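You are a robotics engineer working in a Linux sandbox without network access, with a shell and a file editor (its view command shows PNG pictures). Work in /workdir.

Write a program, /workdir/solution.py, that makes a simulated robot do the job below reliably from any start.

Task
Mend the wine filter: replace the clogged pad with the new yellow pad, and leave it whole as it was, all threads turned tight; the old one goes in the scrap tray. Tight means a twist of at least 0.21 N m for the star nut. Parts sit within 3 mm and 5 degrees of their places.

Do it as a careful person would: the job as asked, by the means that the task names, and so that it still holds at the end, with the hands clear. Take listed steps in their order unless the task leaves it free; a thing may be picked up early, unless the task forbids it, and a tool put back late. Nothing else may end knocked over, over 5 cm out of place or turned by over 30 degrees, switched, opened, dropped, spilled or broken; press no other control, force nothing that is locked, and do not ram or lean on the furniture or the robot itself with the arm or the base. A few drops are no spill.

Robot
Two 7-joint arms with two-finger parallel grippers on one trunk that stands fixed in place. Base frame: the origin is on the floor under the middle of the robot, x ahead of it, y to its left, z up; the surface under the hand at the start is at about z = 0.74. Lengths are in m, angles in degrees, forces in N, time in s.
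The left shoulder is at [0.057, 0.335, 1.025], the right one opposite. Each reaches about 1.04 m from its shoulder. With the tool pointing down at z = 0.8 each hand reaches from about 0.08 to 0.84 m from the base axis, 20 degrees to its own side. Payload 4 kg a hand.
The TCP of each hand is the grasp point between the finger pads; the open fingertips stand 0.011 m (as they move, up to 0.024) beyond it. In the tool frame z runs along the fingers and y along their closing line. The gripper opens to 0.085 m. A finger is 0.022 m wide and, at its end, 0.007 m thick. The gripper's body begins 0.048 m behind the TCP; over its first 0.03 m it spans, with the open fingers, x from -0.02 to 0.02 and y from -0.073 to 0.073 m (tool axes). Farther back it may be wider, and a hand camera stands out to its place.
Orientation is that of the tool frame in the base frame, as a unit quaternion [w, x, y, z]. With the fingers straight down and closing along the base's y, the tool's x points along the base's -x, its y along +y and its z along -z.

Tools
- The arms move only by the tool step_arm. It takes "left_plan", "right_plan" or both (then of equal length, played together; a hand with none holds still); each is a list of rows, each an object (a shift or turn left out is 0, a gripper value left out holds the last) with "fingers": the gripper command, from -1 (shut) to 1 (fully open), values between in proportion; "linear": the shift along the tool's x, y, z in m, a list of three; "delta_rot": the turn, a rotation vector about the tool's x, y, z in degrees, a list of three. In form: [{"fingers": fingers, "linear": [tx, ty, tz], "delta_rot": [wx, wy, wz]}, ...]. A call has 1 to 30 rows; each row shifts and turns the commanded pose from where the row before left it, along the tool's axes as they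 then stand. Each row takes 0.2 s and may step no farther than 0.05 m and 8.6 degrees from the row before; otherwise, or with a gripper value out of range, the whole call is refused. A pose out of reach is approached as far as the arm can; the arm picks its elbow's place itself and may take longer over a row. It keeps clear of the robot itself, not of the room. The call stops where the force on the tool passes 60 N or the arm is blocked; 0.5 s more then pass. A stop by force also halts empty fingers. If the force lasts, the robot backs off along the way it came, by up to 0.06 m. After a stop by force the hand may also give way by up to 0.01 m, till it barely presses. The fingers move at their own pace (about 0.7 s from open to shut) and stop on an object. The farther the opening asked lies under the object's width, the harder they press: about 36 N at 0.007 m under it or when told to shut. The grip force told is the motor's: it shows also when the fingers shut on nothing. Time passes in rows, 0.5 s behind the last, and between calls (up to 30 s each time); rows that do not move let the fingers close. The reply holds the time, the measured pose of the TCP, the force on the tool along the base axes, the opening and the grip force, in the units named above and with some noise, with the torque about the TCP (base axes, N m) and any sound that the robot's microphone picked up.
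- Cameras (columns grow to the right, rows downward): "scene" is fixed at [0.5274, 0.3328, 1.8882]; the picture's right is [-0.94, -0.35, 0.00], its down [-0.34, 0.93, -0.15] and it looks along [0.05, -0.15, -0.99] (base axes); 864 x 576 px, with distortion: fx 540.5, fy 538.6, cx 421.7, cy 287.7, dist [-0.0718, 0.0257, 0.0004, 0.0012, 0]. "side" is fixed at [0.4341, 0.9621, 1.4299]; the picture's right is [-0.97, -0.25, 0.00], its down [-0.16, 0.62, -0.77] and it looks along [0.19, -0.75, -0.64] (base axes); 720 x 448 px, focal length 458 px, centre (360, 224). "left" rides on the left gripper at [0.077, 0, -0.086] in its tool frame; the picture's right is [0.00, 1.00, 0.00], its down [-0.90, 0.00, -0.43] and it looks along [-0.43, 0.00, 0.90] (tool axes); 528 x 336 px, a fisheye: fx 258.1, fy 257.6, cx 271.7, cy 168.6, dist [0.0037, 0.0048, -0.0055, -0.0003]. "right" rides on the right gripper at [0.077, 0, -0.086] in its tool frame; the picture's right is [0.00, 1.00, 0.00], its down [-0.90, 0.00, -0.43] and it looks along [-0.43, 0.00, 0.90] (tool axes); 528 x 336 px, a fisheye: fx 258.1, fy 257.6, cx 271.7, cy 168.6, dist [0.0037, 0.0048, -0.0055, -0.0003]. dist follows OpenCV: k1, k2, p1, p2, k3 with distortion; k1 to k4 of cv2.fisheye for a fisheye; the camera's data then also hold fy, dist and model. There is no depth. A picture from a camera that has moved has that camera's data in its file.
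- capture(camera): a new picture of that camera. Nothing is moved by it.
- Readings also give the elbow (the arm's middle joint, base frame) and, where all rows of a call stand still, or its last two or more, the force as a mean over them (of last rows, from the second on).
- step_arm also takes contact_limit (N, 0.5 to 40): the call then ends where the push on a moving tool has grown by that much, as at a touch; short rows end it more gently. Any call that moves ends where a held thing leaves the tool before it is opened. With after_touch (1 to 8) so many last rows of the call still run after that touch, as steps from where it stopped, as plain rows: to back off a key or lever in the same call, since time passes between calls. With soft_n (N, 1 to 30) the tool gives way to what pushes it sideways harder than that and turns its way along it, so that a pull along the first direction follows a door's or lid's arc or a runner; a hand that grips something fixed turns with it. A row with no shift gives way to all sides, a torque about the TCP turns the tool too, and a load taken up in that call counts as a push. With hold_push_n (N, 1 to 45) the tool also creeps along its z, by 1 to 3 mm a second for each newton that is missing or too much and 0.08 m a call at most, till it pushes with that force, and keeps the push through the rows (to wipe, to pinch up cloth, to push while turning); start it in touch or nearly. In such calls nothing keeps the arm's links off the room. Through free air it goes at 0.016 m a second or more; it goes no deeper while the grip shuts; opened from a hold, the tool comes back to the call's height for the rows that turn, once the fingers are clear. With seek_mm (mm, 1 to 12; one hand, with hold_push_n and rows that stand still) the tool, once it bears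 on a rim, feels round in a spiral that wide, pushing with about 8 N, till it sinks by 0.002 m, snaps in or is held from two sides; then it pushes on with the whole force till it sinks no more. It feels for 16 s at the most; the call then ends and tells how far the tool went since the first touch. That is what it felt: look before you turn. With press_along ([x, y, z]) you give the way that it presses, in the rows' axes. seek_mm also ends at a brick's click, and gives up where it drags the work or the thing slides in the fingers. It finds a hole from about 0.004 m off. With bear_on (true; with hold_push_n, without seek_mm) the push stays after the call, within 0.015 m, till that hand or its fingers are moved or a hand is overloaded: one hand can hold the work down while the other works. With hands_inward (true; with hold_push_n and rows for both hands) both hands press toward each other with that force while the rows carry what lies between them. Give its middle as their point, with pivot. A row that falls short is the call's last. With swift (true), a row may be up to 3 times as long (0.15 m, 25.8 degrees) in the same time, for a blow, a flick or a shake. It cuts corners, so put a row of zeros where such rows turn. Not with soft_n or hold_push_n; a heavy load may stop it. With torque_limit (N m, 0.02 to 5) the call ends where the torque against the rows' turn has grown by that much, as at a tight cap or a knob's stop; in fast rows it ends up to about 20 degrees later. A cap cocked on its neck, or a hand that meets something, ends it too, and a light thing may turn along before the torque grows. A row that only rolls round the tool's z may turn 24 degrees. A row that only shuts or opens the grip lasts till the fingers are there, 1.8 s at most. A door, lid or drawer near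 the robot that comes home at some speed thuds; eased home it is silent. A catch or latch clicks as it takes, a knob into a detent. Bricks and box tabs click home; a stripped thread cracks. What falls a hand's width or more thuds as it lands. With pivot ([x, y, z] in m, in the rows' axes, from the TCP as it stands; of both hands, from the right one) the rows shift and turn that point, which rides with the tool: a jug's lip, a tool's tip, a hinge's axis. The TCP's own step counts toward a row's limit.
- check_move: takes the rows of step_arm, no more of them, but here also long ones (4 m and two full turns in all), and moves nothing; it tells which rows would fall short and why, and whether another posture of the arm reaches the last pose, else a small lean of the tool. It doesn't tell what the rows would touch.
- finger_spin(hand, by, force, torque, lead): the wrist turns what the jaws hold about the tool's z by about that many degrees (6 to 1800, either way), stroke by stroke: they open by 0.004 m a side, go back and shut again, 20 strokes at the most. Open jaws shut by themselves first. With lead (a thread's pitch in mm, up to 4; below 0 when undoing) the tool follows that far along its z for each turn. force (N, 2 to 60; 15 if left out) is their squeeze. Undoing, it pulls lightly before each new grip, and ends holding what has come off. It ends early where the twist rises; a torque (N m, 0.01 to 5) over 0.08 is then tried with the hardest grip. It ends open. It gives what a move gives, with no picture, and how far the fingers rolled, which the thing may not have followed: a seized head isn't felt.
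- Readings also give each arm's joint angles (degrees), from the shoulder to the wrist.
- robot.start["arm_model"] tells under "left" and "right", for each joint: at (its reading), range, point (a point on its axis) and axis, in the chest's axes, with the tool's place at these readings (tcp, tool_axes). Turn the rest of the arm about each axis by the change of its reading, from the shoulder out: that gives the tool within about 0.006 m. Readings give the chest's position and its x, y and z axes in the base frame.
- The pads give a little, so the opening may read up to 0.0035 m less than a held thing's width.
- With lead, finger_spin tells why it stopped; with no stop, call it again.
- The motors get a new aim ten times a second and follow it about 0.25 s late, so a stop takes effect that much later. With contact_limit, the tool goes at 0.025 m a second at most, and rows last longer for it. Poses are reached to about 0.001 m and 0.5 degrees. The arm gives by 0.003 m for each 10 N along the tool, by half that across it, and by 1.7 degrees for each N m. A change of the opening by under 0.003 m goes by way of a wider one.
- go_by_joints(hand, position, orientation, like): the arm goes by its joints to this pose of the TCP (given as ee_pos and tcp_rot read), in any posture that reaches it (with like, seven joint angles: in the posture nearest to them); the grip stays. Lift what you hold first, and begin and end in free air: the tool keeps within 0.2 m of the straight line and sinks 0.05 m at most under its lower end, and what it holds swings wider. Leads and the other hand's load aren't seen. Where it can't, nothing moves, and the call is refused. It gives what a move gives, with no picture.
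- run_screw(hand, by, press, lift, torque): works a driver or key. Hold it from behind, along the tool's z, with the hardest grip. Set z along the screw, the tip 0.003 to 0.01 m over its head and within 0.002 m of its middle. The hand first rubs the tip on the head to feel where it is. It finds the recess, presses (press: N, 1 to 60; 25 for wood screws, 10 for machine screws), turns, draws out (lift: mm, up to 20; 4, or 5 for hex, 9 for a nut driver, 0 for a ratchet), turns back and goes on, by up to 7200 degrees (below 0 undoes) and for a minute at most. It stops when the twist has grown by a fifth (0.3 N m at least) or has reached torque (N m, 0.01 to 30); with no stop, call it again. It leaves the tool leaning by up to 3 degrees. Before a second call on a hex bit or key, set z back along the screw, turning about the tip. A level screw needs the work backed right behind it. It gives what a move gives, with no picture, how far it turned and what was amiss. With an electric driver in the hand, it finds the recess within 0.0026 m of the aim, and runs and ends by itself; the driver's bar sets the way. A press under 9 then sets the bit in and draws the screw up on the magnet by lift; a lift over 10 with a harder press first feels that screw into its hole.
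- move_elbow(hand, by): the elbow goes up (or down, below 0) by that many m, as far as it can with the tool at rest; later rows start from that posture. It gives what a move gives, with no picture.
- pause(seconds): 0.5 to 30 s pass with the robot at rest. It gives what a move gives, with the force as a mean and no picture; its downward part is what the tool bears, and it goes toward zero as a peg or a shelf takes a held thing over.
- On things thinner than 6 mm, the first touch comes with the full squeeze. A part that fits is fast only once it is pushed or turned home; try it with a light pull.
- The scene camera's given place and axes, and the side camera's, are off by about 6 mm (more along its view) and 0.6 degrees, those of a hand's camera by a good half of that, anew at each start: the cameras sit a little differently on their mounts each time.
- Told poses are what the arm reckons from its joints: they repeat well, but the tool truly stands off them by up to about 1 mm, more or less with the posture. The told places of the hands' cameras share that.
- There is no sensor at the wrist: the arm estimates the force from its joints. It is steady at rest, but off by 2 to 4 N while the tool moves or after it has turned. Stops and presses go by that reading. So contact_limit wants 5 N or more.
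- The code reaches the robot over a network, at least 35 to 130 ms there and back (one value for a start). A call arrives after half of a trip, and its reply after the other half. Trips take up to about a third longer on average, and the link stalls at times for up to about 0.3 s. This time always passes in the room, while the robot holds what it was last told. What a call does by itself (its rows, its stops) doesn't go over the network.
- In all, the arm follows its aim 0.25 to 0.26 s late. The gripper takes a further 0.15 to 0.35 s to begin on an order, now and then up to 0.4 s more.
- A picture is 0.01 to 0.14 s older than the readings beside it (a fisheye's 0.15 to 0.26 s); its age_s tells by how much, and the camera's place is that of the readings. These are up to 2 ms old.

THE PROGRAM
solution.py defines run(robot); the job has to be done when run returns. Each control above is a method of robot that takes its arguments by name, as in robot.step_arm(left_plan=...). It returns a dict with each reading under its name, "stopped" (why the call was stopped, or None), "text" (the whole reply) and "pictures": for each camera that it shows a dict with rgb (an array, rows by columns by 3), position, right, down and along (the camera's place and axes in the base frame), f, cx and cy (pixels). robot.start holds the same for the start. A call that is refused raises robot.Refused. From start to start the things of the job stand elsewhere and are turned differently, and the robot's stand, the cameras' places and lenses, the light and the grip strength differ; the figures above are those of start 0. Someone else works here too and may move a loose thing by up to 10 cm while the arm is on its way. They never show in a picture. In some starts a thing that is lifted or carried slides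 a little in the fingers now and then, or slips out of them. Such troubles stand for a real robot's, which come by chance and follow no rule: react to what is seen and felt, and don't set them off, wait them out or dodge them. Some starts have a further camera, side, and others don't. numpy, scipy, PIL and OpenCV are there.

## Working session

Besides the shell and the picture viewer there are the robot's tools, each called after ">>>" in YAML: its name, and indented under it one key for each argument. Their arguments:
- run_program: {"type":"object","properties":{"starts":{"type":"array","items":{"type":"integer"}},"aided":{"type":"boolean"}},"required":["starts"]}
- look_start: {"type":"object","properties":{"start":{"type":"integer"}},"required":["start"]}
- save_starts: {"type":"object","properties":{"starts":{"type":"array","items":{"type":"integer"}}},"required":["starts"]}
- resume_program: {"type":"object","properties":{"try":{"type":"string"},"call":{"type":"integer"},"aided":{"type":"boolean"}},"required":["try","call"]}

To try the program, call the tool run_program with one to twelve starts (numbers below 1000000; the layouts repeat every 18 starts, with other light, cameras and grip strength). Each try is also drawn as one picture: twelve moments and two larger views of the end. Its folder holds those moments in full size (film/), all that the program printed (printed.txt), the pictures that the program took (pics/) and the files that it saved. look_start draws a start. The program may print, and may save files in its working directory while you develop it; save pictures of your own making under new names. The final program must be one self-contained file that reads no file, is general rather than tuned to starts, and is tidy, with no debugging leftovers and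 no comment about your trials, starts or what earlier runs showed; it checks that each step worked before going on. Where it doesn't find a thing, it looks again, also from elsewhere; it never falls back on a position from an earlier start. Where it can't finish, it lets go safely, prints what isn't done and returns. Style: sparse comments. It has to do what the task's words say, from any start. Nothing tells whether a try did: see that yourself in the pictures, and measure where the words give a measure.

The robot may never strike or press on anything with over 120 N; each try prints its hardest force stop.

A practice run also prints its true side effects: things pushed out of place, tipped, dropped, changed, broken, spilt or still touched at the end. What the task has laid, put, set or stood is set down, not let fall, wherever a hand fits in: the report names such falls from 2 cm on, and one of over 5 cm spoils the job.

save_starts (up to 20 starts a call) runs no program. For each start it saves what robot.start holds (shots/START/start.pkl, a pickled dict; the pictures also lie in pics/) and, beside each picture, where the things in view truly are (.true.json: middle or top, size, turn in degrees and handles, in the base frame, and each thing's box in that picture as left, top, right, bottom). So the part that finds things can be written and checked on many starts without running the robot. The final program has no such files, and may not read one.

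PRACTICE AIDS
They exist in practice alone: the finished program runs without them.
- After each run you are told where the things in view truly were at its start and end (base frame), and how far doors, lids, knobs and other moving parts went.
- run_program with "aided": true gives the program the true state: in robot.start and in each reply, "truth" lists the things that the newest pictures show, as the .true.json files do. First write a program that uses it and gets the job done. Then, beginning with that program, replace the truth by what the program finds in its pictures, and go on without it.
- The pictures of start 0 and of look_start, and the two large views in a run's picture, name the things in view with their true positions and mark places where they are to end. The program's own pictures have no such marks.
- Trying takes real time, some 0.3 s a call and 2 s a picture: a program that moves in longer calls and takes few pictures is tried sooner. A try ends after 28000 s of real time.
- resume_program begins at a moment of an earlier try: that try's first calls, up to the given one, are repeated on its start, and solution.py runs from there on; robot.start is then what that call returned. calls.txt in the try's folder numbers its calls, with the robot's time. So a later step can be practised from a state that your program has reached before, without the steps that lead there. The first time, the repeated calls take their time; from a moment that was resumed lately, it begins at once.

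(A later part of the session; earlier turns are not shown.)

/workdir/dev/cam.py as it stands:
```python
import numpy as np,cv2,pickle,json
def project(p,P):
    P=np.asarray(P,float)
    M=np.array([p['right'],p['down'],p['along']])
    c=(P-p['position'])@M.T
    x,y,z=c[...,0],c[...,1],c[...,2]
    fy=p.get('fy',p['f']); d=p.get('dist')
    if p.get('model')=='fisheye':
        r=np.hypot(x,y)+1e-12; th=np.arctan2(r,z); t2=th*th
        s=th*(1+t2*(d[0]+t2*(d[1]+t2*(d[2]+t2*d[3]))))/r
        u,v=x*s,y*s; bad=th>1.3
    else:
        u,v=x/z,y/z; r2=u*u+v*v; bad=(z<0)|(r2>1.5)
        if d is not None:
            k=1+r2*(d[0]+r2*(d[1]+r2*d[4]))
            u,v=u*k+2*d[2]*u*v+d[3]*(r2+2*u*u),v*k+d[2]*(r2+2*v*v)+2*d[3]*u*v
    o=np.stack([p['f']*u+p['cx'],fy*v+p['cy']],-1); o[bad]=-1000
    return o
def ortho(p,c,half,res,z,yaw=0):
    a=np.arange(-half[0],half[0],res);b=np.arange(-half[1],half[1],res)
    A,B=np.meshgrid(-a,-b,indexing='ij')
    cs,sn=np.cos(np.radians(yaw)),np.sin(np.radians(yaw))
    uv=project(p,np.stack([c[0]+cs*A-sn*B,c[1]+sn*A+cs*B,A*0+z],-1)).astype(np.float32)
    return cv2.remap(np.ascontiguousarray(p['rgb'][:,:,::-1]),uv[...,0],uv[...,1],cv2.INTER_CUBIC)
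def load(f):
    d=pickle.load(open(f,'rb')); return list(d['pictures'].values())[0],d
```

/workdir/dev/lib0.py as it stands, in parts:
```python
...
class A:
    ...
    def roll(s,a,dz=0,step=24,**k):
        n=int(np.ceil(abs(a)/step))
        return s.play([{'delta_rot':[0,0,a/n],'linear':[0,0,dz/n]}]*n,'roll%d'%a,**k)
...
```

View /workdir/pics/m.png

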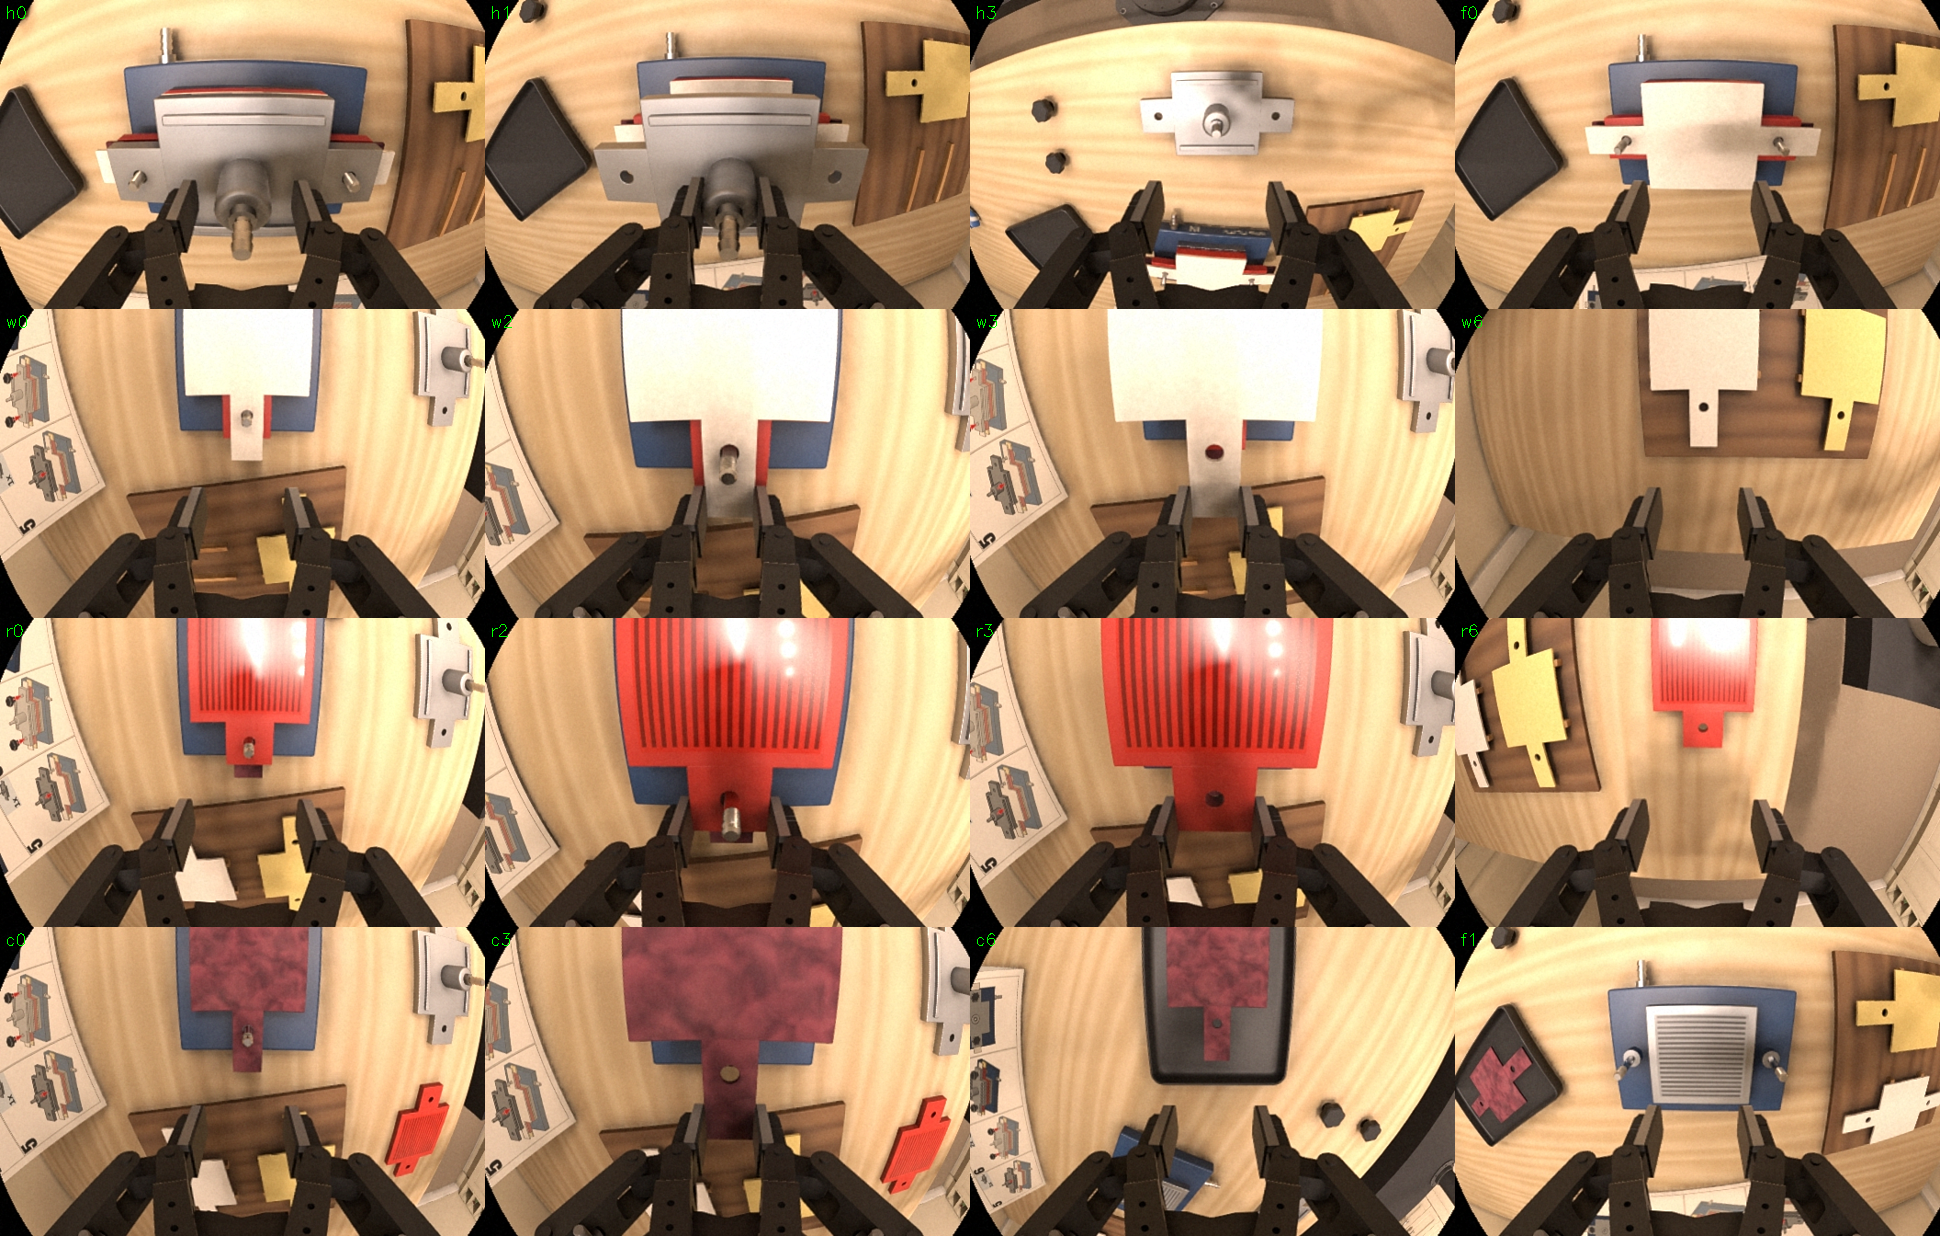

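```bash
cd /workdir; cat > dev/o2.py <<'E'
import sys; sys.path.insert(0,'dev')
from cam import *
R='runs/007_start16/'
def crop(f,x0,y0,x1,y1,k):
    p,_=load(f); return cv2.resize(p['rgb'][y0:y1,x0:x1,::-1],None,fx=k,fy=k,interpolation=cv2.INTER_CUBIC)
a=crop(R+'f1.pkl',150,20,410,210,3.6)
b=np.hstack([crop(R+'w2.pkl',220,110,310,240,5.26),crop(R+'r2.pkl',220,130,310,260,5.26)])
H=684
row=np.hstack([a[:H],b[:H]])
c=[crop(R+'h0.pkl',110,150,200,240,5),crop(R+'h3.pkl',50,90,140,180,5),crop(R+'c1.pkl',220,110,310,200,5),crop('runs/006_start16/n0_1.pkl',220,170,310,260,5)]
r2=np.hstack(c); r2=np.pad(r2,((0,0),(0,row.shape[1]-r2.shape[1]),(0,0)))
cv2.imwrite('pics/m.png',np.vstack([row,r2]))
# colours
def lc(c): c=np.array(c,float)+4; return np.array([np.log(c[0]/c[1]),np.log(c[2]/c[1]),np.log(c[1])])
for s in range(18):
    d=pickle.load(open(f'shots/{s}/start.pkl','rb')); p=d['pictures']['left']
    T={t['name']:t for f in ('left','scene','side','right') for t in json.load(open(f'shots/{s}/pics/000_{f}.true.json'))['things']}
    def at(name,u,v,z):
        t=T[name];a=np.radians(t['yaw']);P=np.array([t['centre'][0]+u*np.cos(a)-v*np.sin(a),t['centre'][1]+u*np.sin(a)+v*np.cos(a),z])
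        x,y=project(p,P[None])[0].round().astype(int); return p['rgb'][y-1:y+2,x-1:x+2].reshape(-1,3).mean(0)
    g=ortho(p,(0.38,0.15),(0.05,0.3),0.004,0.74).reshape(-1,3)[:,::-1]; g=g[g.sum(1)>30]
    tb=np.median(g,0); t=lc(tb)
    np.set_printoptions(precision=2,suppress=True,linewidth=220)
    print(s,tb,t[:2],*[f'{n}{lc(at(*a))-t}' for n,a in dict(Y=('yellow pad',0,0,.766),B=('filter head',-.075,-.05,.76),H=('filter head',-0.03,-0.025,.808),Bd=('yellow pad',0.08,-0.035,.75),T=('scrap tray',0,-.03,.744)).items()])
E
python3 dev/o2.py
```

```text
0 [230. 194. 151.] [ 0.17 -0.24] Y[-0.01 -0.25 -0.09] B[-0.33  0.5  -1.07] H[-0.11  0.18 -0.34] Bd[ 0.12 -0.06 -0.8 ] T[-0.1   0.18 -1.25]
1 [209. 177. 134.] [ 0.16 -0.27] Y[-0.   -0.27 -0.18] B[-0.32  0.49 -1.03] H[-0.12  0.2  -0.31] Bd[ 0.13 -0.03 -0.79] T[-0.12  0.17 -1.23]
2 [192. 158. 124.] [ 0.19 -0.24] Y[-0.01 -0.23  0.03] B[-0.23  0.41 -0.56] H[-0.15  0.24  0.06] Bd[ 0.12 -0.03 -0.82] T[-0.11  0.21 -1.16]
3 [237. 187. 139.] [ 0.23 -0.29] Y[-0.   -0.23 -0.03] B[-0.28  0.49 -1.11] H[-0.11  0.19 -0.36] Bd[ 0.15 -0.07 -0.75] T[-0.09  0.19 -1.25]
4 [237. 208. 159.] [ 0.13 -0.26] Y[ 0.01 -0.24 -0.13] B[-0.31  0.51 -1.06] H[-0.11  0.18 -0.37] Bd[ 0.12 -0.04 -0.64] T[-0.07  0.18 -1.22]
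5 [254. 237. 198.] [ 0.07 -0.18] Y[ 0.03 -0.23 -0.1 ] B[-0.27  0.5  -1.1 ] H[-0.09  0.21 -0.29] Bd[ 0.16 -0.05 -0.86] T[-0.06  0.19 -1.19]
6 [198. 176. 137.] [ 0.12 -0.24] Y[ 0.01 -0.25 -0.18] B[-0.33  0.52 -1.1 ] H[-0.11  0.19 -0.38] Bd[ 0.12 -0.06 -0.72] T[-0.12  0.19 -1.23]
7 [195. 158. 118.] [ 0.21 -0.28] Y[-0.02 -0.22  0.04] B[-0.34  0.52 -1.03] H[-0.13  0.23 -0.23] Bd[ 0.13 -0.03 -0.8 ] T[-0.11  0.22 -1.19]
8 [151. 129.  98.] [ 0.15 -0.27] Y[-0.02 -0.25 -0.08] B[-0.35  0.55 -1.02] H[-0.11  0.21 -0.38] Bd[ 0.12 -0.03 -0.68] T[-0.11  0.2  -1.22]
9 [251. 222. 171.] [ 0.12 -0.26] Y[ 0.02 -0.23 -0.11] B[-0.31  0.51 -1.01] H[-0.08  0.19 -0.35] Bd[ 0.15 -0.   -0.86] T[-0.08  0.19 -1.17]
10 [235. 196. 150.] [ 0.18 -0.26] Y[-0.01 -0.23 -0.03] B[-0.32  0.5  -1.06] H[-0.11  0.19 -0.34] Bd[ 0.16 -0.06 -0.85] T[-0.08  0.2  -1.16]
11 [152. 129.  92.] [ 0.16 -0.33] Y[-0.01 -0.24 -0.02] B[-0.36  0.56 -1.06] H[-0.11  0.21 -0.31] Bd[ 0.12 -0.01 -0.74] T[-0.1   0.21 -1.14]
12 [179. 154. 122.] [ 0.15 -0.23] Y[-0.02 -0.23  0.03] B[-0.32  0.52 -0.92] H[-0.15  0.21 -0.23] Bd[ 0.12 -0.03 -0.81] T[-0.15  0.19 -1.26]
13 [237. 196. 147.] [ 0.19 -0.28] Y[-0.   -0.24 -0.07] B[-0.27  0.45 -0.92] H[-0.14  0.22 -0.13] Bd[ 0.12 -0.05 -0.83] T[-0.11  0.17 -1.18]
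14 [194. 155. 117.] [ 0.22 -0.27] Y[-0.01 -0.24 -0.09] B[-0.3   0.45 -0.8 ] H[-0.14  0.22 -0.22] Bd[ 0.13 -0.04 -0.95] T[-0.1   0.17 -1.19]
15 [218. 189. 150.] [ 0.14 -0.23] Y[-0.01 -0.23 -0.09] B[-0.28  0.46 -0.94] H[-0.13  0.21 -0.2 ] Bd[ 0.1  -0.04 -0.75] T[-0.11  0.21 -1.16]
16 [255. 247. 184.] [ 0.03 -0.29] Y[ 0.06 -0.23 -0.06] B[-0.06  0.45 -0.9 ] H[ 0.07  0.22 -0.15] Bd[ 0.33 -0.03 -0.93] T[ 0.09  0.18 -1.2 ]
17 [243. 206. 158.] [ 0.16 -0.26] Y[ 0.01 -0.23 -0.06] B[-0.21  0.42 -0.58] H[-0.12  0.22  0.04] Bd[ 0.16 -0.05 -0.8 ] T[-0.07  0.18 -1.14]
```

View /workdir/pics/m.png

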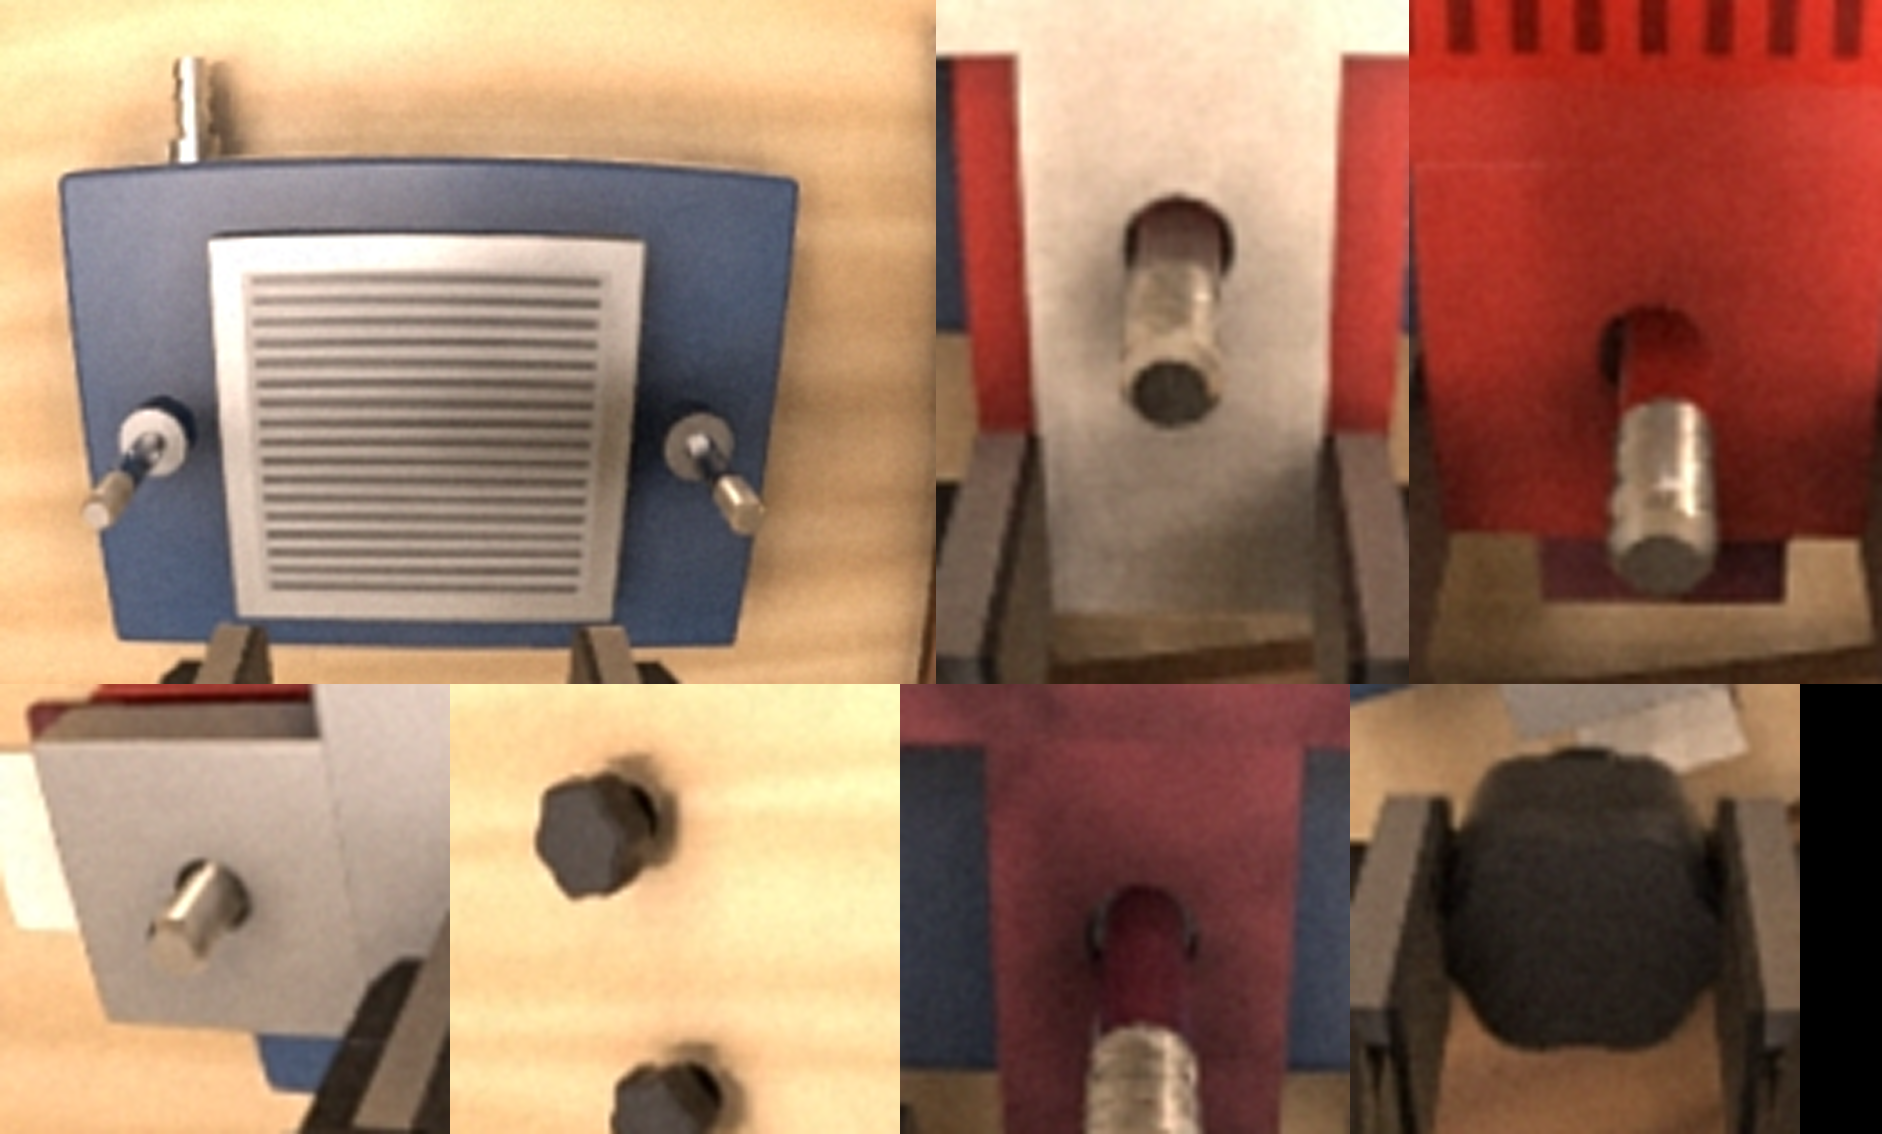

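```bash
cd /workdir; cat > dev/vis.py <<'E'
"""Mend the wine filter: take it apart, scrap the clogged pad, rebuild it on the yellow pad.

The left hand does the work and finds every part with its own camera, by matching the part's
outline. Poses are 4x4 matrices in the base frame. A part's origin is the middle of its underside,
with x along its length and z up.
"""
import cv2
import numpy as np
from scipy.spatial.transform import Rotation

TABLE = 0.74
STUD_X, STUD_TOP, PITCH = 0.07, 0.08, 0.00125
NUT_SEAT, NUT_HEIGHT = 0.068, 0.026
HAND_LENGTH = 0.3095
SHOULDER = np.array([0.057, 0.335, 1.025])
MAX_OPENING = 0.085


# ---------------------------------------------------------------- poses

def shift(x=0.0, y=0.0, z=0.0):
    pose = np.eye(4)
    pose[:3, 3] = x, y, z
    return pose


def turn(x=0.0, y=0.0, z=0.0):
    pose = np.eye(4)
    pose[:3, :3] = Rotation.from_rotvec([x, y, z], degrees=True).as_matrix()
    return pose


def flat(x, y, z, yaw):
    return shift(x, y, z) @ turn(z=yaw)


def nudge(step):
    return shift(*step[:3]) @ turn(*step[3:])


def between(a, b):
    """The shift (m) and turn (degrees) that lead from pose a to pose b, in a's axes."""
    rel = np.linalg.inv(a) @ b
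    return np.r_[rel[:3, 3], Rotation.from_matrix(rel[:3, :3]).as_rotvec(degrees=True)]


def place(pose, points):
    return np.asarray(points, float) @ pose[:3, :3].T + pose[:3, 3]


def yaw_of(pose):
    return np.degrees(np.arctan2(pose[1, 0], pose[0, 0]))


def tilt_of(pose):
    return np.degrees(np.arccos(np.clip(pose[2, 2], -1, 1)))


def wrap(angle, period=360):
    return (angle + period / 2) % period - period / 2


def nearest_twin(pose, like, period=180):
    """The same symmetric thing, described with the yaw nearest to that of `like`."""
    return pose @ turn(z=period * round(wrap(yaw_of(like) - yaw_of(pose)) / period))


# ---------------------------------------------------------------- shapes

def above(value, limit, width):
    return np.clip((value - limit) / width + 0.5, 0, 1)


# How well a pixel matches a material, from its redness, blueness and brightness against the table's.
def is_blue(r, b, light):
    return above(b - r, 0.45, 0.16) * above(-r, 0.1, 0.1)


def is_yellow(r, b, light):
    return above(-b, 0.12, 0.1) * above(-r, -0.12, 0.08) * above(light, -0.9, 0.3)


def is_red(r, b, light):
    return above(r, 0.36, 0.2) * above(r - 1.5 * b, 0.2, 0.2)


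def is_wine(r, b, light):
    return above(r, 0.27, 0.16) * above(b, 0.17, 0.12)


def is_pale(r, b, light):
    return above(b - r, 0.13, 0.1) * above(r - b, -0.55, 0.12) * above(b, 0.04, 0.06) * above(light, -0.95, 0.3)


def is_black(r, b, light):
    return above(-light, 0.75, 0.3) * above(-r, -0.12, 0.1) * above(r - b, -0.58, 0.15) * above(b, 0.04, 0.1)


def is_brown(r, b, light):
    return above(-light, 0.4, 0.2) * above(r, 0.03, 0.06) * above(-r, -0.4, 0.1) * above(-b, -0.12, 0.1)


def rectangle(a, b):
    return [(a, -b), (a, b), (-a, b), (-a, -b)]


def eared(reach, width, half=0.052):
    side = [(half, -half), (half, -width), (reach, -width), (reach, width), (half, width), (half, half)]
    return side + [(-x, -y) for x, y in side]


def star(radius=0.0153, lobe=0.0012):
    angles = np.radians(np.arange(0, 360, 7.5))
    return (radius + lobe * np.cos(6 * angles))[:, None] * np.c_[np.cos(angles), np.sin(angles)]


class Shape:
    """An upright prism of one material, with sample points and outward normals along its outline."""

    def __init__(self, name, outline, bottom, top, material, period=180, corner=0.003, spacing=0.004):
        self.name, self.bottom, self.top, self.material, self.period = name, bottom, top, material, period
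        self.outline = np.array(outline)
        self.radius = np.linalg.norm(self.outline, axis=1).max()
        points, normals = [], []
        for a, b in zip(self.outline, np.roll(self.outline, -1, axis=0)):
            length = np.linalg.norm(b - a)
            along = (b - a) / length
            count = max(1, int((length - 2 * corner) / spacing))
            for i in range(count):
                points.append(a + along * (corner + (i + 0.5) * (length - 2 * corner) / count))
                normals.append([along[1], -along[0], 0])
        self.points, self.normals = np.array(points), np.array(normals)

    def silhouette(self, eye):
        """The outline seen from `eye` (own axes): the lower edge where a wall shows, else the upper."""
        wall = np.sum((eye[:2] - self.points) * self.normals[:, :2], axis=1) > 0
        return np.c_[self.points, np.where(wall, self.bottom, self.top)], wall


BASE = Shape("filter base", rectangle(0.095, 0.07), 0, 0.0195, is_blue, corner=0.005)
TRAY = Shape("scrap tray", rectangle(0.135, 0.075), 0, 0.021, is_black, corner=0.018, spacing=0.007)
BOARD = Shape("pad board", rectangle(0.13, 0.145), 0, 0.01, is_brown, corner=0.006, spacing=0.008)
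NUT = Shape("star nut", star(), 0.012, 0.025, is_black, period=60, corner=0)
HEAD = Shape("filter head", eared(0.092, 0.021), 0, 0.012, is_pale)
WHITE = Shape("white pad", eared(0.112, 0.014), 0, 0.004, is_pale)
PLATE = Shape("red plate", eared(0.092, 0.021), 0, 0.012, is_red)
CLOGGED = Shape("clogged pad", eared(0.112, 0.014), 0, 0.004, is_wine)
YELLOW = Shape("yellow pad", eared(0.112, 0.014), 0, 0.004, is_yellow)


# ---------------------------------------------------------------- vision

def camera_pose(picture):
    pose = shift(*picture["position"])
    axes = np.column_stack([picture["right"], picture["down"], picture["along"]])
    pose[:3, :3] = Rotation.from_matrix(axes).as_matrix()
    return pose


def fingertip(opening):
    """How far the fingertips stand beyond the TCP."""
    return 0.024 - 0.013 * (opening / MAX_OPENING) ** 3


def tints(rgb):
    logs = np.log(np.asarray(rgb, np.float32) + 4)
    return logs[..., 0] - logs[..., 1], logs[..., 2] - logs[..., 1], logs[..., 1]


def sample(image, pixels):
    pixels = np.asarray(pixels, np.float32)
    grid = pixels.reshape(len(pixels), -1, 2)
    values = cv2.remap(image, grid[..., 0], grid[..., 1], cv2.INTER_LINEAR)
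    return values.reshape(pixels.shape[:-1] + image.shape[2:])


class View:
    """One picture of the hand camera."""

    def __init__(self, picture, on_tool, mount, opening, table_tint=None):
        self.lens = picture["f"], picture["fy"], picture["cx"], picture["cy"], picture["dist"]
        self.told = camera_pose(picture)
        self.tool = self.told @ np.linalg.inv(on_tool)
        self.remount(mount)
        self.rgb = np.asarray(picture["rgb"], np.float32)
        self.clear = self.unhidden(opening)
        smooth = cv2.GaussianBlur(self.rgb, (0, 0), 0.9)
        red, blue, light = tints(smooth)
        exposed = (self.clear > 0) & (smooth.max(axis=2) < 250)
        if table_tint is None:
            wood = exposed & (light > np.percentile(light[exposed], 50))
            table_tint = np.median(red[wood]), np.median(blue[wood])
        self.table_tint = table_tint
        red, blue = red - table_tint[0], blue - table_tint[1]
        # A red channel that has run into its limit hides how red the pixel is.
        red = np.where(smooth[..., 0] > 250, np.maximum(red, -0.5 * blue.clip(0, 0.2)), red)
        wood = (self.clear > 0) & (np.abs(red) < 0.05) & (np.abs(blue) < 0.07)
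        self.colour = red, blue, light - np.percentile(light[wood] if wood.sum() > 500 else light, 55)
        self.matches = {}

    def remount(self, mount):
        self.pose = self.told @ nudge(mount)

    def project(self, points):
        fx, fy, cx, cy, k = self.lens
        x, y, z = np.moveaxis((points - self.pose[:3, 3]) @ self.pose[:3, :3], -1, 0)
        radius = np.hypot(x, y) + 1e-12
        angle = np.minimum(np.arctan2(radius, z), 1.45)
        a2 = angle * angle
        scale = angle * (1 + a2 * (k[0] + a2 * (k[1] + a2 * (k[2] + a2 * k[3])))) / radius
        return np.stack([fx * x * scale + cx, fy * y * scale + cy], axis=-1)

    def unhidden(self, opening):
        """1 where the picture shows the room, 0 on the gripper and outside the lens circle."""
        fx, _, cx, cy, _ = self.lens
        mask = np.zeros(self.rgb.shape[:2], np.uint8)
        cv2.circle(mask, (int(cx), int(cy)), int(1.0 * fx), 1, -1)
        mask[:2], mask[-2:], mask[:, :2], mask[:, -2:] = 0, 0, 0, 0
        inner, tip = opening / 2, fingertip(opening)
        for side in (1, -1):
            pad = [(x, y, z) for x in (-0.012, 0.012) for y in (inner - 0.0005, inner + 0.009)
                   for z in (tip + 0.0005, tip - 0.04)]
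            knuckle = [(x, y, tip - 0.036) for x in (-0.015, 0.015) for y in (inner, inner + 0.034)]
            root = [(x, y, -0.07) for x in (-0.02, 0.02) for y in (0.012, 0.075)]
            back = [(0.012, inner + 0.011, tip - 0.004)] + pad[1::2] + [(0.014, inner + 0.016, tip - 0.04)]
            palm = [(x, y, z) for x in (-0.02, 0.02) for y in (0, 0.04) for z in (-0.046, -0.08)]
            for body in (pad, knuckle + root, back, palm):
                pixels = self.project(place(self.tool, np.array(body) * [1, side, 1]))
                cv2.fillConvexPoly(mask, cv2.convexHull(pixels.round().astype(np.int32)), 0)
        return mask.astype(np.float32)

    def match(self, material):
        if material not in self.matches:
            self.matches[material] = material(*self.colour).astype(np.float32) * self.clear
        return self.matches[material]

    def sees(self, points):
        return sample(self.clear, self.project(points)) > 0.99


def search(shape, view, level, span, yaws=None, count=3):
    """The likeliest poses of a shape that lies flat on the x-y plane of the pose `level`."""
    cell = 0.001 if shape is NUT else 0.002
    margin = int((shape.radius + 0.012) / cell)
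    size = int(span / cell) + margin
    axis = np.arange(-size, size + 1) * cell
    x, y = np.meshgrid(axis, axis)
    pixels = view.project(place(level, np.stack([x, y, np.full_like(x, shape.top)], axis=-1)))
    evidence = 2 * sample(view.match(shape.material), pixels) - sample(view.clear, pixels)
    band = np.ones((9, 9), np.uint8)
    best = np.full((len(axis) - 2 * margin,) * 2, -1.0)
    best_yaw = np.zeros_like(best)
    for yaw in np.arange(0, shape.period, 4.0) if yaws is None else yaws:
        body = np.zeros((2 * margin + 1,) * 2, np.uint8)
        corners = (shape.outline @ turn(z=yaw)[:2, :2].T / cell + margin) * 16
        cv2.fillPoly(body, [corners.round().astype(np.int32)], 1, shift=4)
        inside, outside = body - cv2.erode(body, band), cv2.dilate(body, band) - body
        template = (inside / inside.sum() - outside / outside.sum()).astype(np.float32)
        score = cv2.matchTemplate(evidence, template, cv2.TM_CCORR) / 2
        best_yaw[score > best] = yaw
        best = np.maximum(best, score)
    poses = []
    while len(poses) < count and best.max() > 0.15:
        row, column = np.unravel_index(best.argmax(), best.shape)
        poses.append(level @ flat(axis[column + margin], axis[row + margin], 0, best_yaw[row, column]))
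        cv2.circle(best, (int(column), int(row)), int(0.4 * shape.radius / cell), -1.0, -1)
    return poses


class Edges:
    """Where a view shows the outline of a shape, within `reach` pixels of where `pose` puts it."""

    def __init__(self, shape, view, pose, reach):
        self.view = view
        points, wall = shape.silhouette(place(np.linalg.inv(pose), view.pose[:3, 3]))
        pixels = view.project(place(pose, points))
        along = view.project(place(pose, points + 0.0005 * np.cross([0, 0, 1], shape.normals))) - pixels
        along /= np.linalg.norm(along, axis=1, keepdims=True)
        normal = np.c_[-along[:, 1], along[:, 0]]
        steps = np.arange(-reach - 3, reach + 3.01, 0.5)
        grid = (pixels[:, None, None] + steps[None, :, None, None] * normal[:, None, None]
                + np.arange(-2, 3)[None, None, :, None] * (0.5 if shape is NUT else 1) * along[:, None, None])
        profile = sample(view.rgb, grid).mean(axis=2)
        match = sample(view.match(shape.material), grid).mean(axis=2)
        seen = sample(view.clear, grid).min(axis=2)[:, np.abs(steps) <= 3].min(axis=1) > 0.99
        slope = np.linalg.norm(profile[:, 7:-5] - profile[:, 5:-7], axis=2)
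        contrast = slope / (np.linalg.norm(profile[:, 6:-6], axis=2) + 60)
        inner, outer = match[:, :-12], match[:, 12:]
        steps = steps[6:-6]
        peak = np.zeros_like(slope, bool)
        peak[:, 1:-1] = (slope[:, 1:-1] >= slope[:, :-2]) & (slope[:, 1:-1] > slope[:, 2:])
        merit = peak * contrast / (contrast + 0.04) * inner * (1 - 0.6 * outer)
        index = (merit * (1 - 0.5 * np.abs(steps) / reach)).argmax(axis=1).clip(1, len(steps) - 2)
        rows = np.arange(len(points))
        a, b, c = slope[rows, index - 1], slope[rows, index], slope[rows, index + 1]
        offset = steps[index] + 0.25 * (a - c) / np.minimum(a - 2 * b + c, -1e-6)
        found = seen & (merit[rows, index] > 0.14)
        self.seen, self.found = seen, found
        self.points, self.normal = points[found], normal[found]
        self.pixels = (pixels + offset[:, None] * normal)[found]
        self.weight = np.where(wall, 0.5, 1.0)[found]

    def misses(self, pose):
        return np.sum((self.view.project(place(pose, self.points)) - self.pixels) * self.normal, axis=1)


def descend(misses, weight, start, centre, spread, scale):
    """A few steps of robust least squares, with a Gaussian prior on the parameters."""
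    values = start.copy()
    jacobian = None
    for _ in range(4):
        now = misses(values)
        if jacobian is None:
            jacobian = np.column_stack([(misses(values + 1e-3 * step) - now) / 1e-3 for step in np.diag(spread)])
        w = weight / (1 + (now / scale) ** 2) ** 2 / 0.5 ** 2
        lhs = jacobian.T @ (jacobian * w[:, None]) + np.eye(len(values))
        values = values - spread * np.linalg.solve(lhs, jacobian.T @ (w * now) + (values - centre) / spread)
    return values


LYING = np.array([0.02, 0.02, 1e-6, 1e-4, 1e-4, 10])
LOOSE = np.array([0.02, 0.02, 0.01, 10, 10, 10])


class Fit:
    """A shape's pose, refined on its edges. `share` is the part of the visible outline that agrees."""

    def __init__(self, shape, view, guess, spread=LYING, reaches=(8, 5, 3, 2)):
        spread = np.r_[spread, 0.1]
        values = np.zeros(7)
        for reach in reaches:
            edges = Edges(shape, view, guess @ nudge(values[:6]), reach)
            values = descend(lambda v: edges.misses(guess @ nudge(v[:6])) + v[6], edges.weight,
                             values, np.zeros(7), spread, 0.5 * reach)
        self.pose = guess @ nudge(values[:6])
        agree = np.abs(edges.misses(self.pose) + values[6]) < 1.0
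        self.count = int(agree.sum())
        self.share = self.count / max(1, edges.seen.sum())
        self.visible = edges.seen.mean()
        self.edges = edges


def calibrate(views, poses):
    """The hand camera's error of mounting, from views of the filter base taken all round it."""
    spread = np.r_[[0.004] * 3, [0.35] * 3, 0.01, 0.01, 3, 0.3]
    values = np.zeros(10)

    def base(v):
        return poses[0] @ flat(v[6], v[7], 0, v[8])

    def misses(v):
        for view in views:
            view.remount(v[:6])
        return np.concatenate([e.misses(base(v)) for e in edges]) + v[9]

    edges = [Edges(BASE, view, pose, 3) for view, pose in zip(views, poses)]
    for scale in (10, 3, 1.5, 1):
        values = descend(misses, np.concatenate([e.weight for e in edges]) / 4, values, np.zeros(10), spread, scale)
        left = np.median(np.abs(misses(values)))
        edges = [Edges(BASE, view, base(values), 3) for view in views]
    return values[:6], base(values), left

E
cat > dev/tv.py <<'E'
import sys,pickle,json,time; sys.path.insert(0,'dev')
from vis import *
np.set_printoptions(precision=2,suppress=True,linewidth=200)
def tool_of(d):
    q=d['left_tcp_rot'];T=shift(*d['left_ee_pos']);T[:3,:3]=Rotation.from_quat([*q[1:],q[0]]).as_matrix();return T
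def start(s):
    d=pickle.load(open(f'shots/{s}/start.pkl','rb')); p=d['pictures']['left']
    on=np.linalg.inv(tool_of(d))@camera_pose(p)
    return View(p,on,np.zeros(6),0.085),on
def ld(f,on,mount,tint):
    d=pickle.load(open(f,'rb')); v=View(d['pictures']['left'],on,mount,d['before']['left_grip_width'],tint); v.d=d; return v
def draw(v,fits,k=1.2,tag=''):
    im=v.rgb[:,:,::-1].astype(np.uint8).copy()
    cs,_=cv2.findContours(v.clear.astype(np.uint8),cv2.RETR_LIST,cv2.CHAIN_APPROX_NONE); cv2.drawContours(im,cs,-1,(255,128,0),1)
    im=cv2.resize(im,None,fx=k,fy=k,interpolation=cv2.INTER_CUBIC)
    for sh,f in fits:
        pts,_=sh.silhouette(place(np.linalg.inv(f.pose),v.pose[:3,3])); px=v.project(place(f.pose,pts))
        ok=np.zeros(len(px),bool); ok[np.where(f.edges.found)[0][np.abs(f.edges.misses(f.pose))<1]]=1
        for p,o,s in zip(px,ok,f.edges.seen):
            cv2.circle(im,tuple((((p+.5)*k-.5)*16).astype(int)),20,(0,200,0) if o else (255,0,255) if s else (128,128,128),-1,cv2.LINE_AA,4)
    cv2.putText(im,tag,(5,16),0,0.5,(255,0,0),2)
    return im
def grid(ims,cols,out='pics/m.png'):
    ims=list(ims)
    while len(ims)%cols: ims.append(ims[0]*0)
    cv2.imwrite(out,np.vstack([np.hstack(ims[i:i+cols]) for i in range(0,len(ims),cols)]))
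def ps(T): return '(%.1f %.1f %.1f | yaw %.2f rx %.2f ry %.2f)'%(*(T[:3,3]*1e3),yaw_of(T),np.degrees(np.arcsin(T[2,1])),-np.degrees(np.arcsin(T[2,0])))
def fs(f): return ps(f.pose)+' n%d sh%.2f vis%.2f'%(f.count,f.share,f.visible)
E
cat > dev/t1.py <<'E'
from tv import *
for s in range(18):
    v,on=start(s); t=time.time()
    T={t['name']:t for f in ('left','scene','side','right') for t in json.load(open(f'shots/{s}/pics/000_{f}.true.json'))['things']}
    o=''
    for sh,n,z in [(BASE,'filter head',TABLE),(YELLOW,'yellow pad',0.762),(TRAY,'scrap tray',TABLE),(BOARD,None,TABLE)]:
        F=[Fit(sh,v,g) for g in search(sh,v,shift(0.6,0.15,z),0.5)]
        f=max(F,key=lambda f:f.count)
        e=(f.pose[:2,3]-T[n]['centre'][:2])*1e3 if n else (f.pose[:2,3]-T['yellow pad']['centre'][:2])*1e3
        o+=' | %s %s %.1f %s'%(sh.name[:6],e.round(0),wrap(yaw_of(f.pose)-T[n or 'yellow pad']['yaw'],180),' '.join('%.2f/%.1f'%(g.share,g.visible) for g in F))
    print(s,o,'%.1fs'%(time.time()-t))
print(on)
for s in (16,0):
    v0,on=start(s); R=f'runs/006_start{s}/'
    V=[ld(R+f'v{j}.pkl',on,np.zeros(6),v0.table_tint) for j in range(4)]
    F=[Fit(BASE,v,search(BASE,v,shift(0.65,0.18,TABLE),0.15)[0],LOOSE*[1,1,.3,.03,.03,1]) for v in V]
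    for f in F: print(fs(f))
    m,b,left=calibrate(V,[flat(*f.pose[:2,3],TABLE,yaw_of(f.pose)) for f in F])
    print(s,m[:3]*1e3,m[3:],ps(b),left); np.save(f'dev/mount{s}.npy',m)
    ims=[]
    for v in V:
        f=Fit(BASE,v,b); h=Fit(HEAD,v,b@shift(z=0.056)); n=[Fit(NUT,v,b@shift(x,0,0.068)) for x in(-.07,.07)]
        print('  ',fs(f),fs(h),'\n      ',*map(fs,n)); ims.append(draw(v,[(BASE,f),(HEAD,h)]+[(NUT,k) for k in n],1.8))
    if s==16: grid(ims,2)
E
PYTHONPATH=dev python3 dev/t1.py
```

```text
Traceback (most recent call last):
  File "/workdir/dev/t1.py", line 1, in <module>
    from tv import *
  File "/workdir/dev/tv.py", line 2, in <module>
    from vis import *
  File "/workdir/dev/vis.py", line 7, in <module>
    import cv2
ModuleNotFoundError: No module named 'cv2'
```

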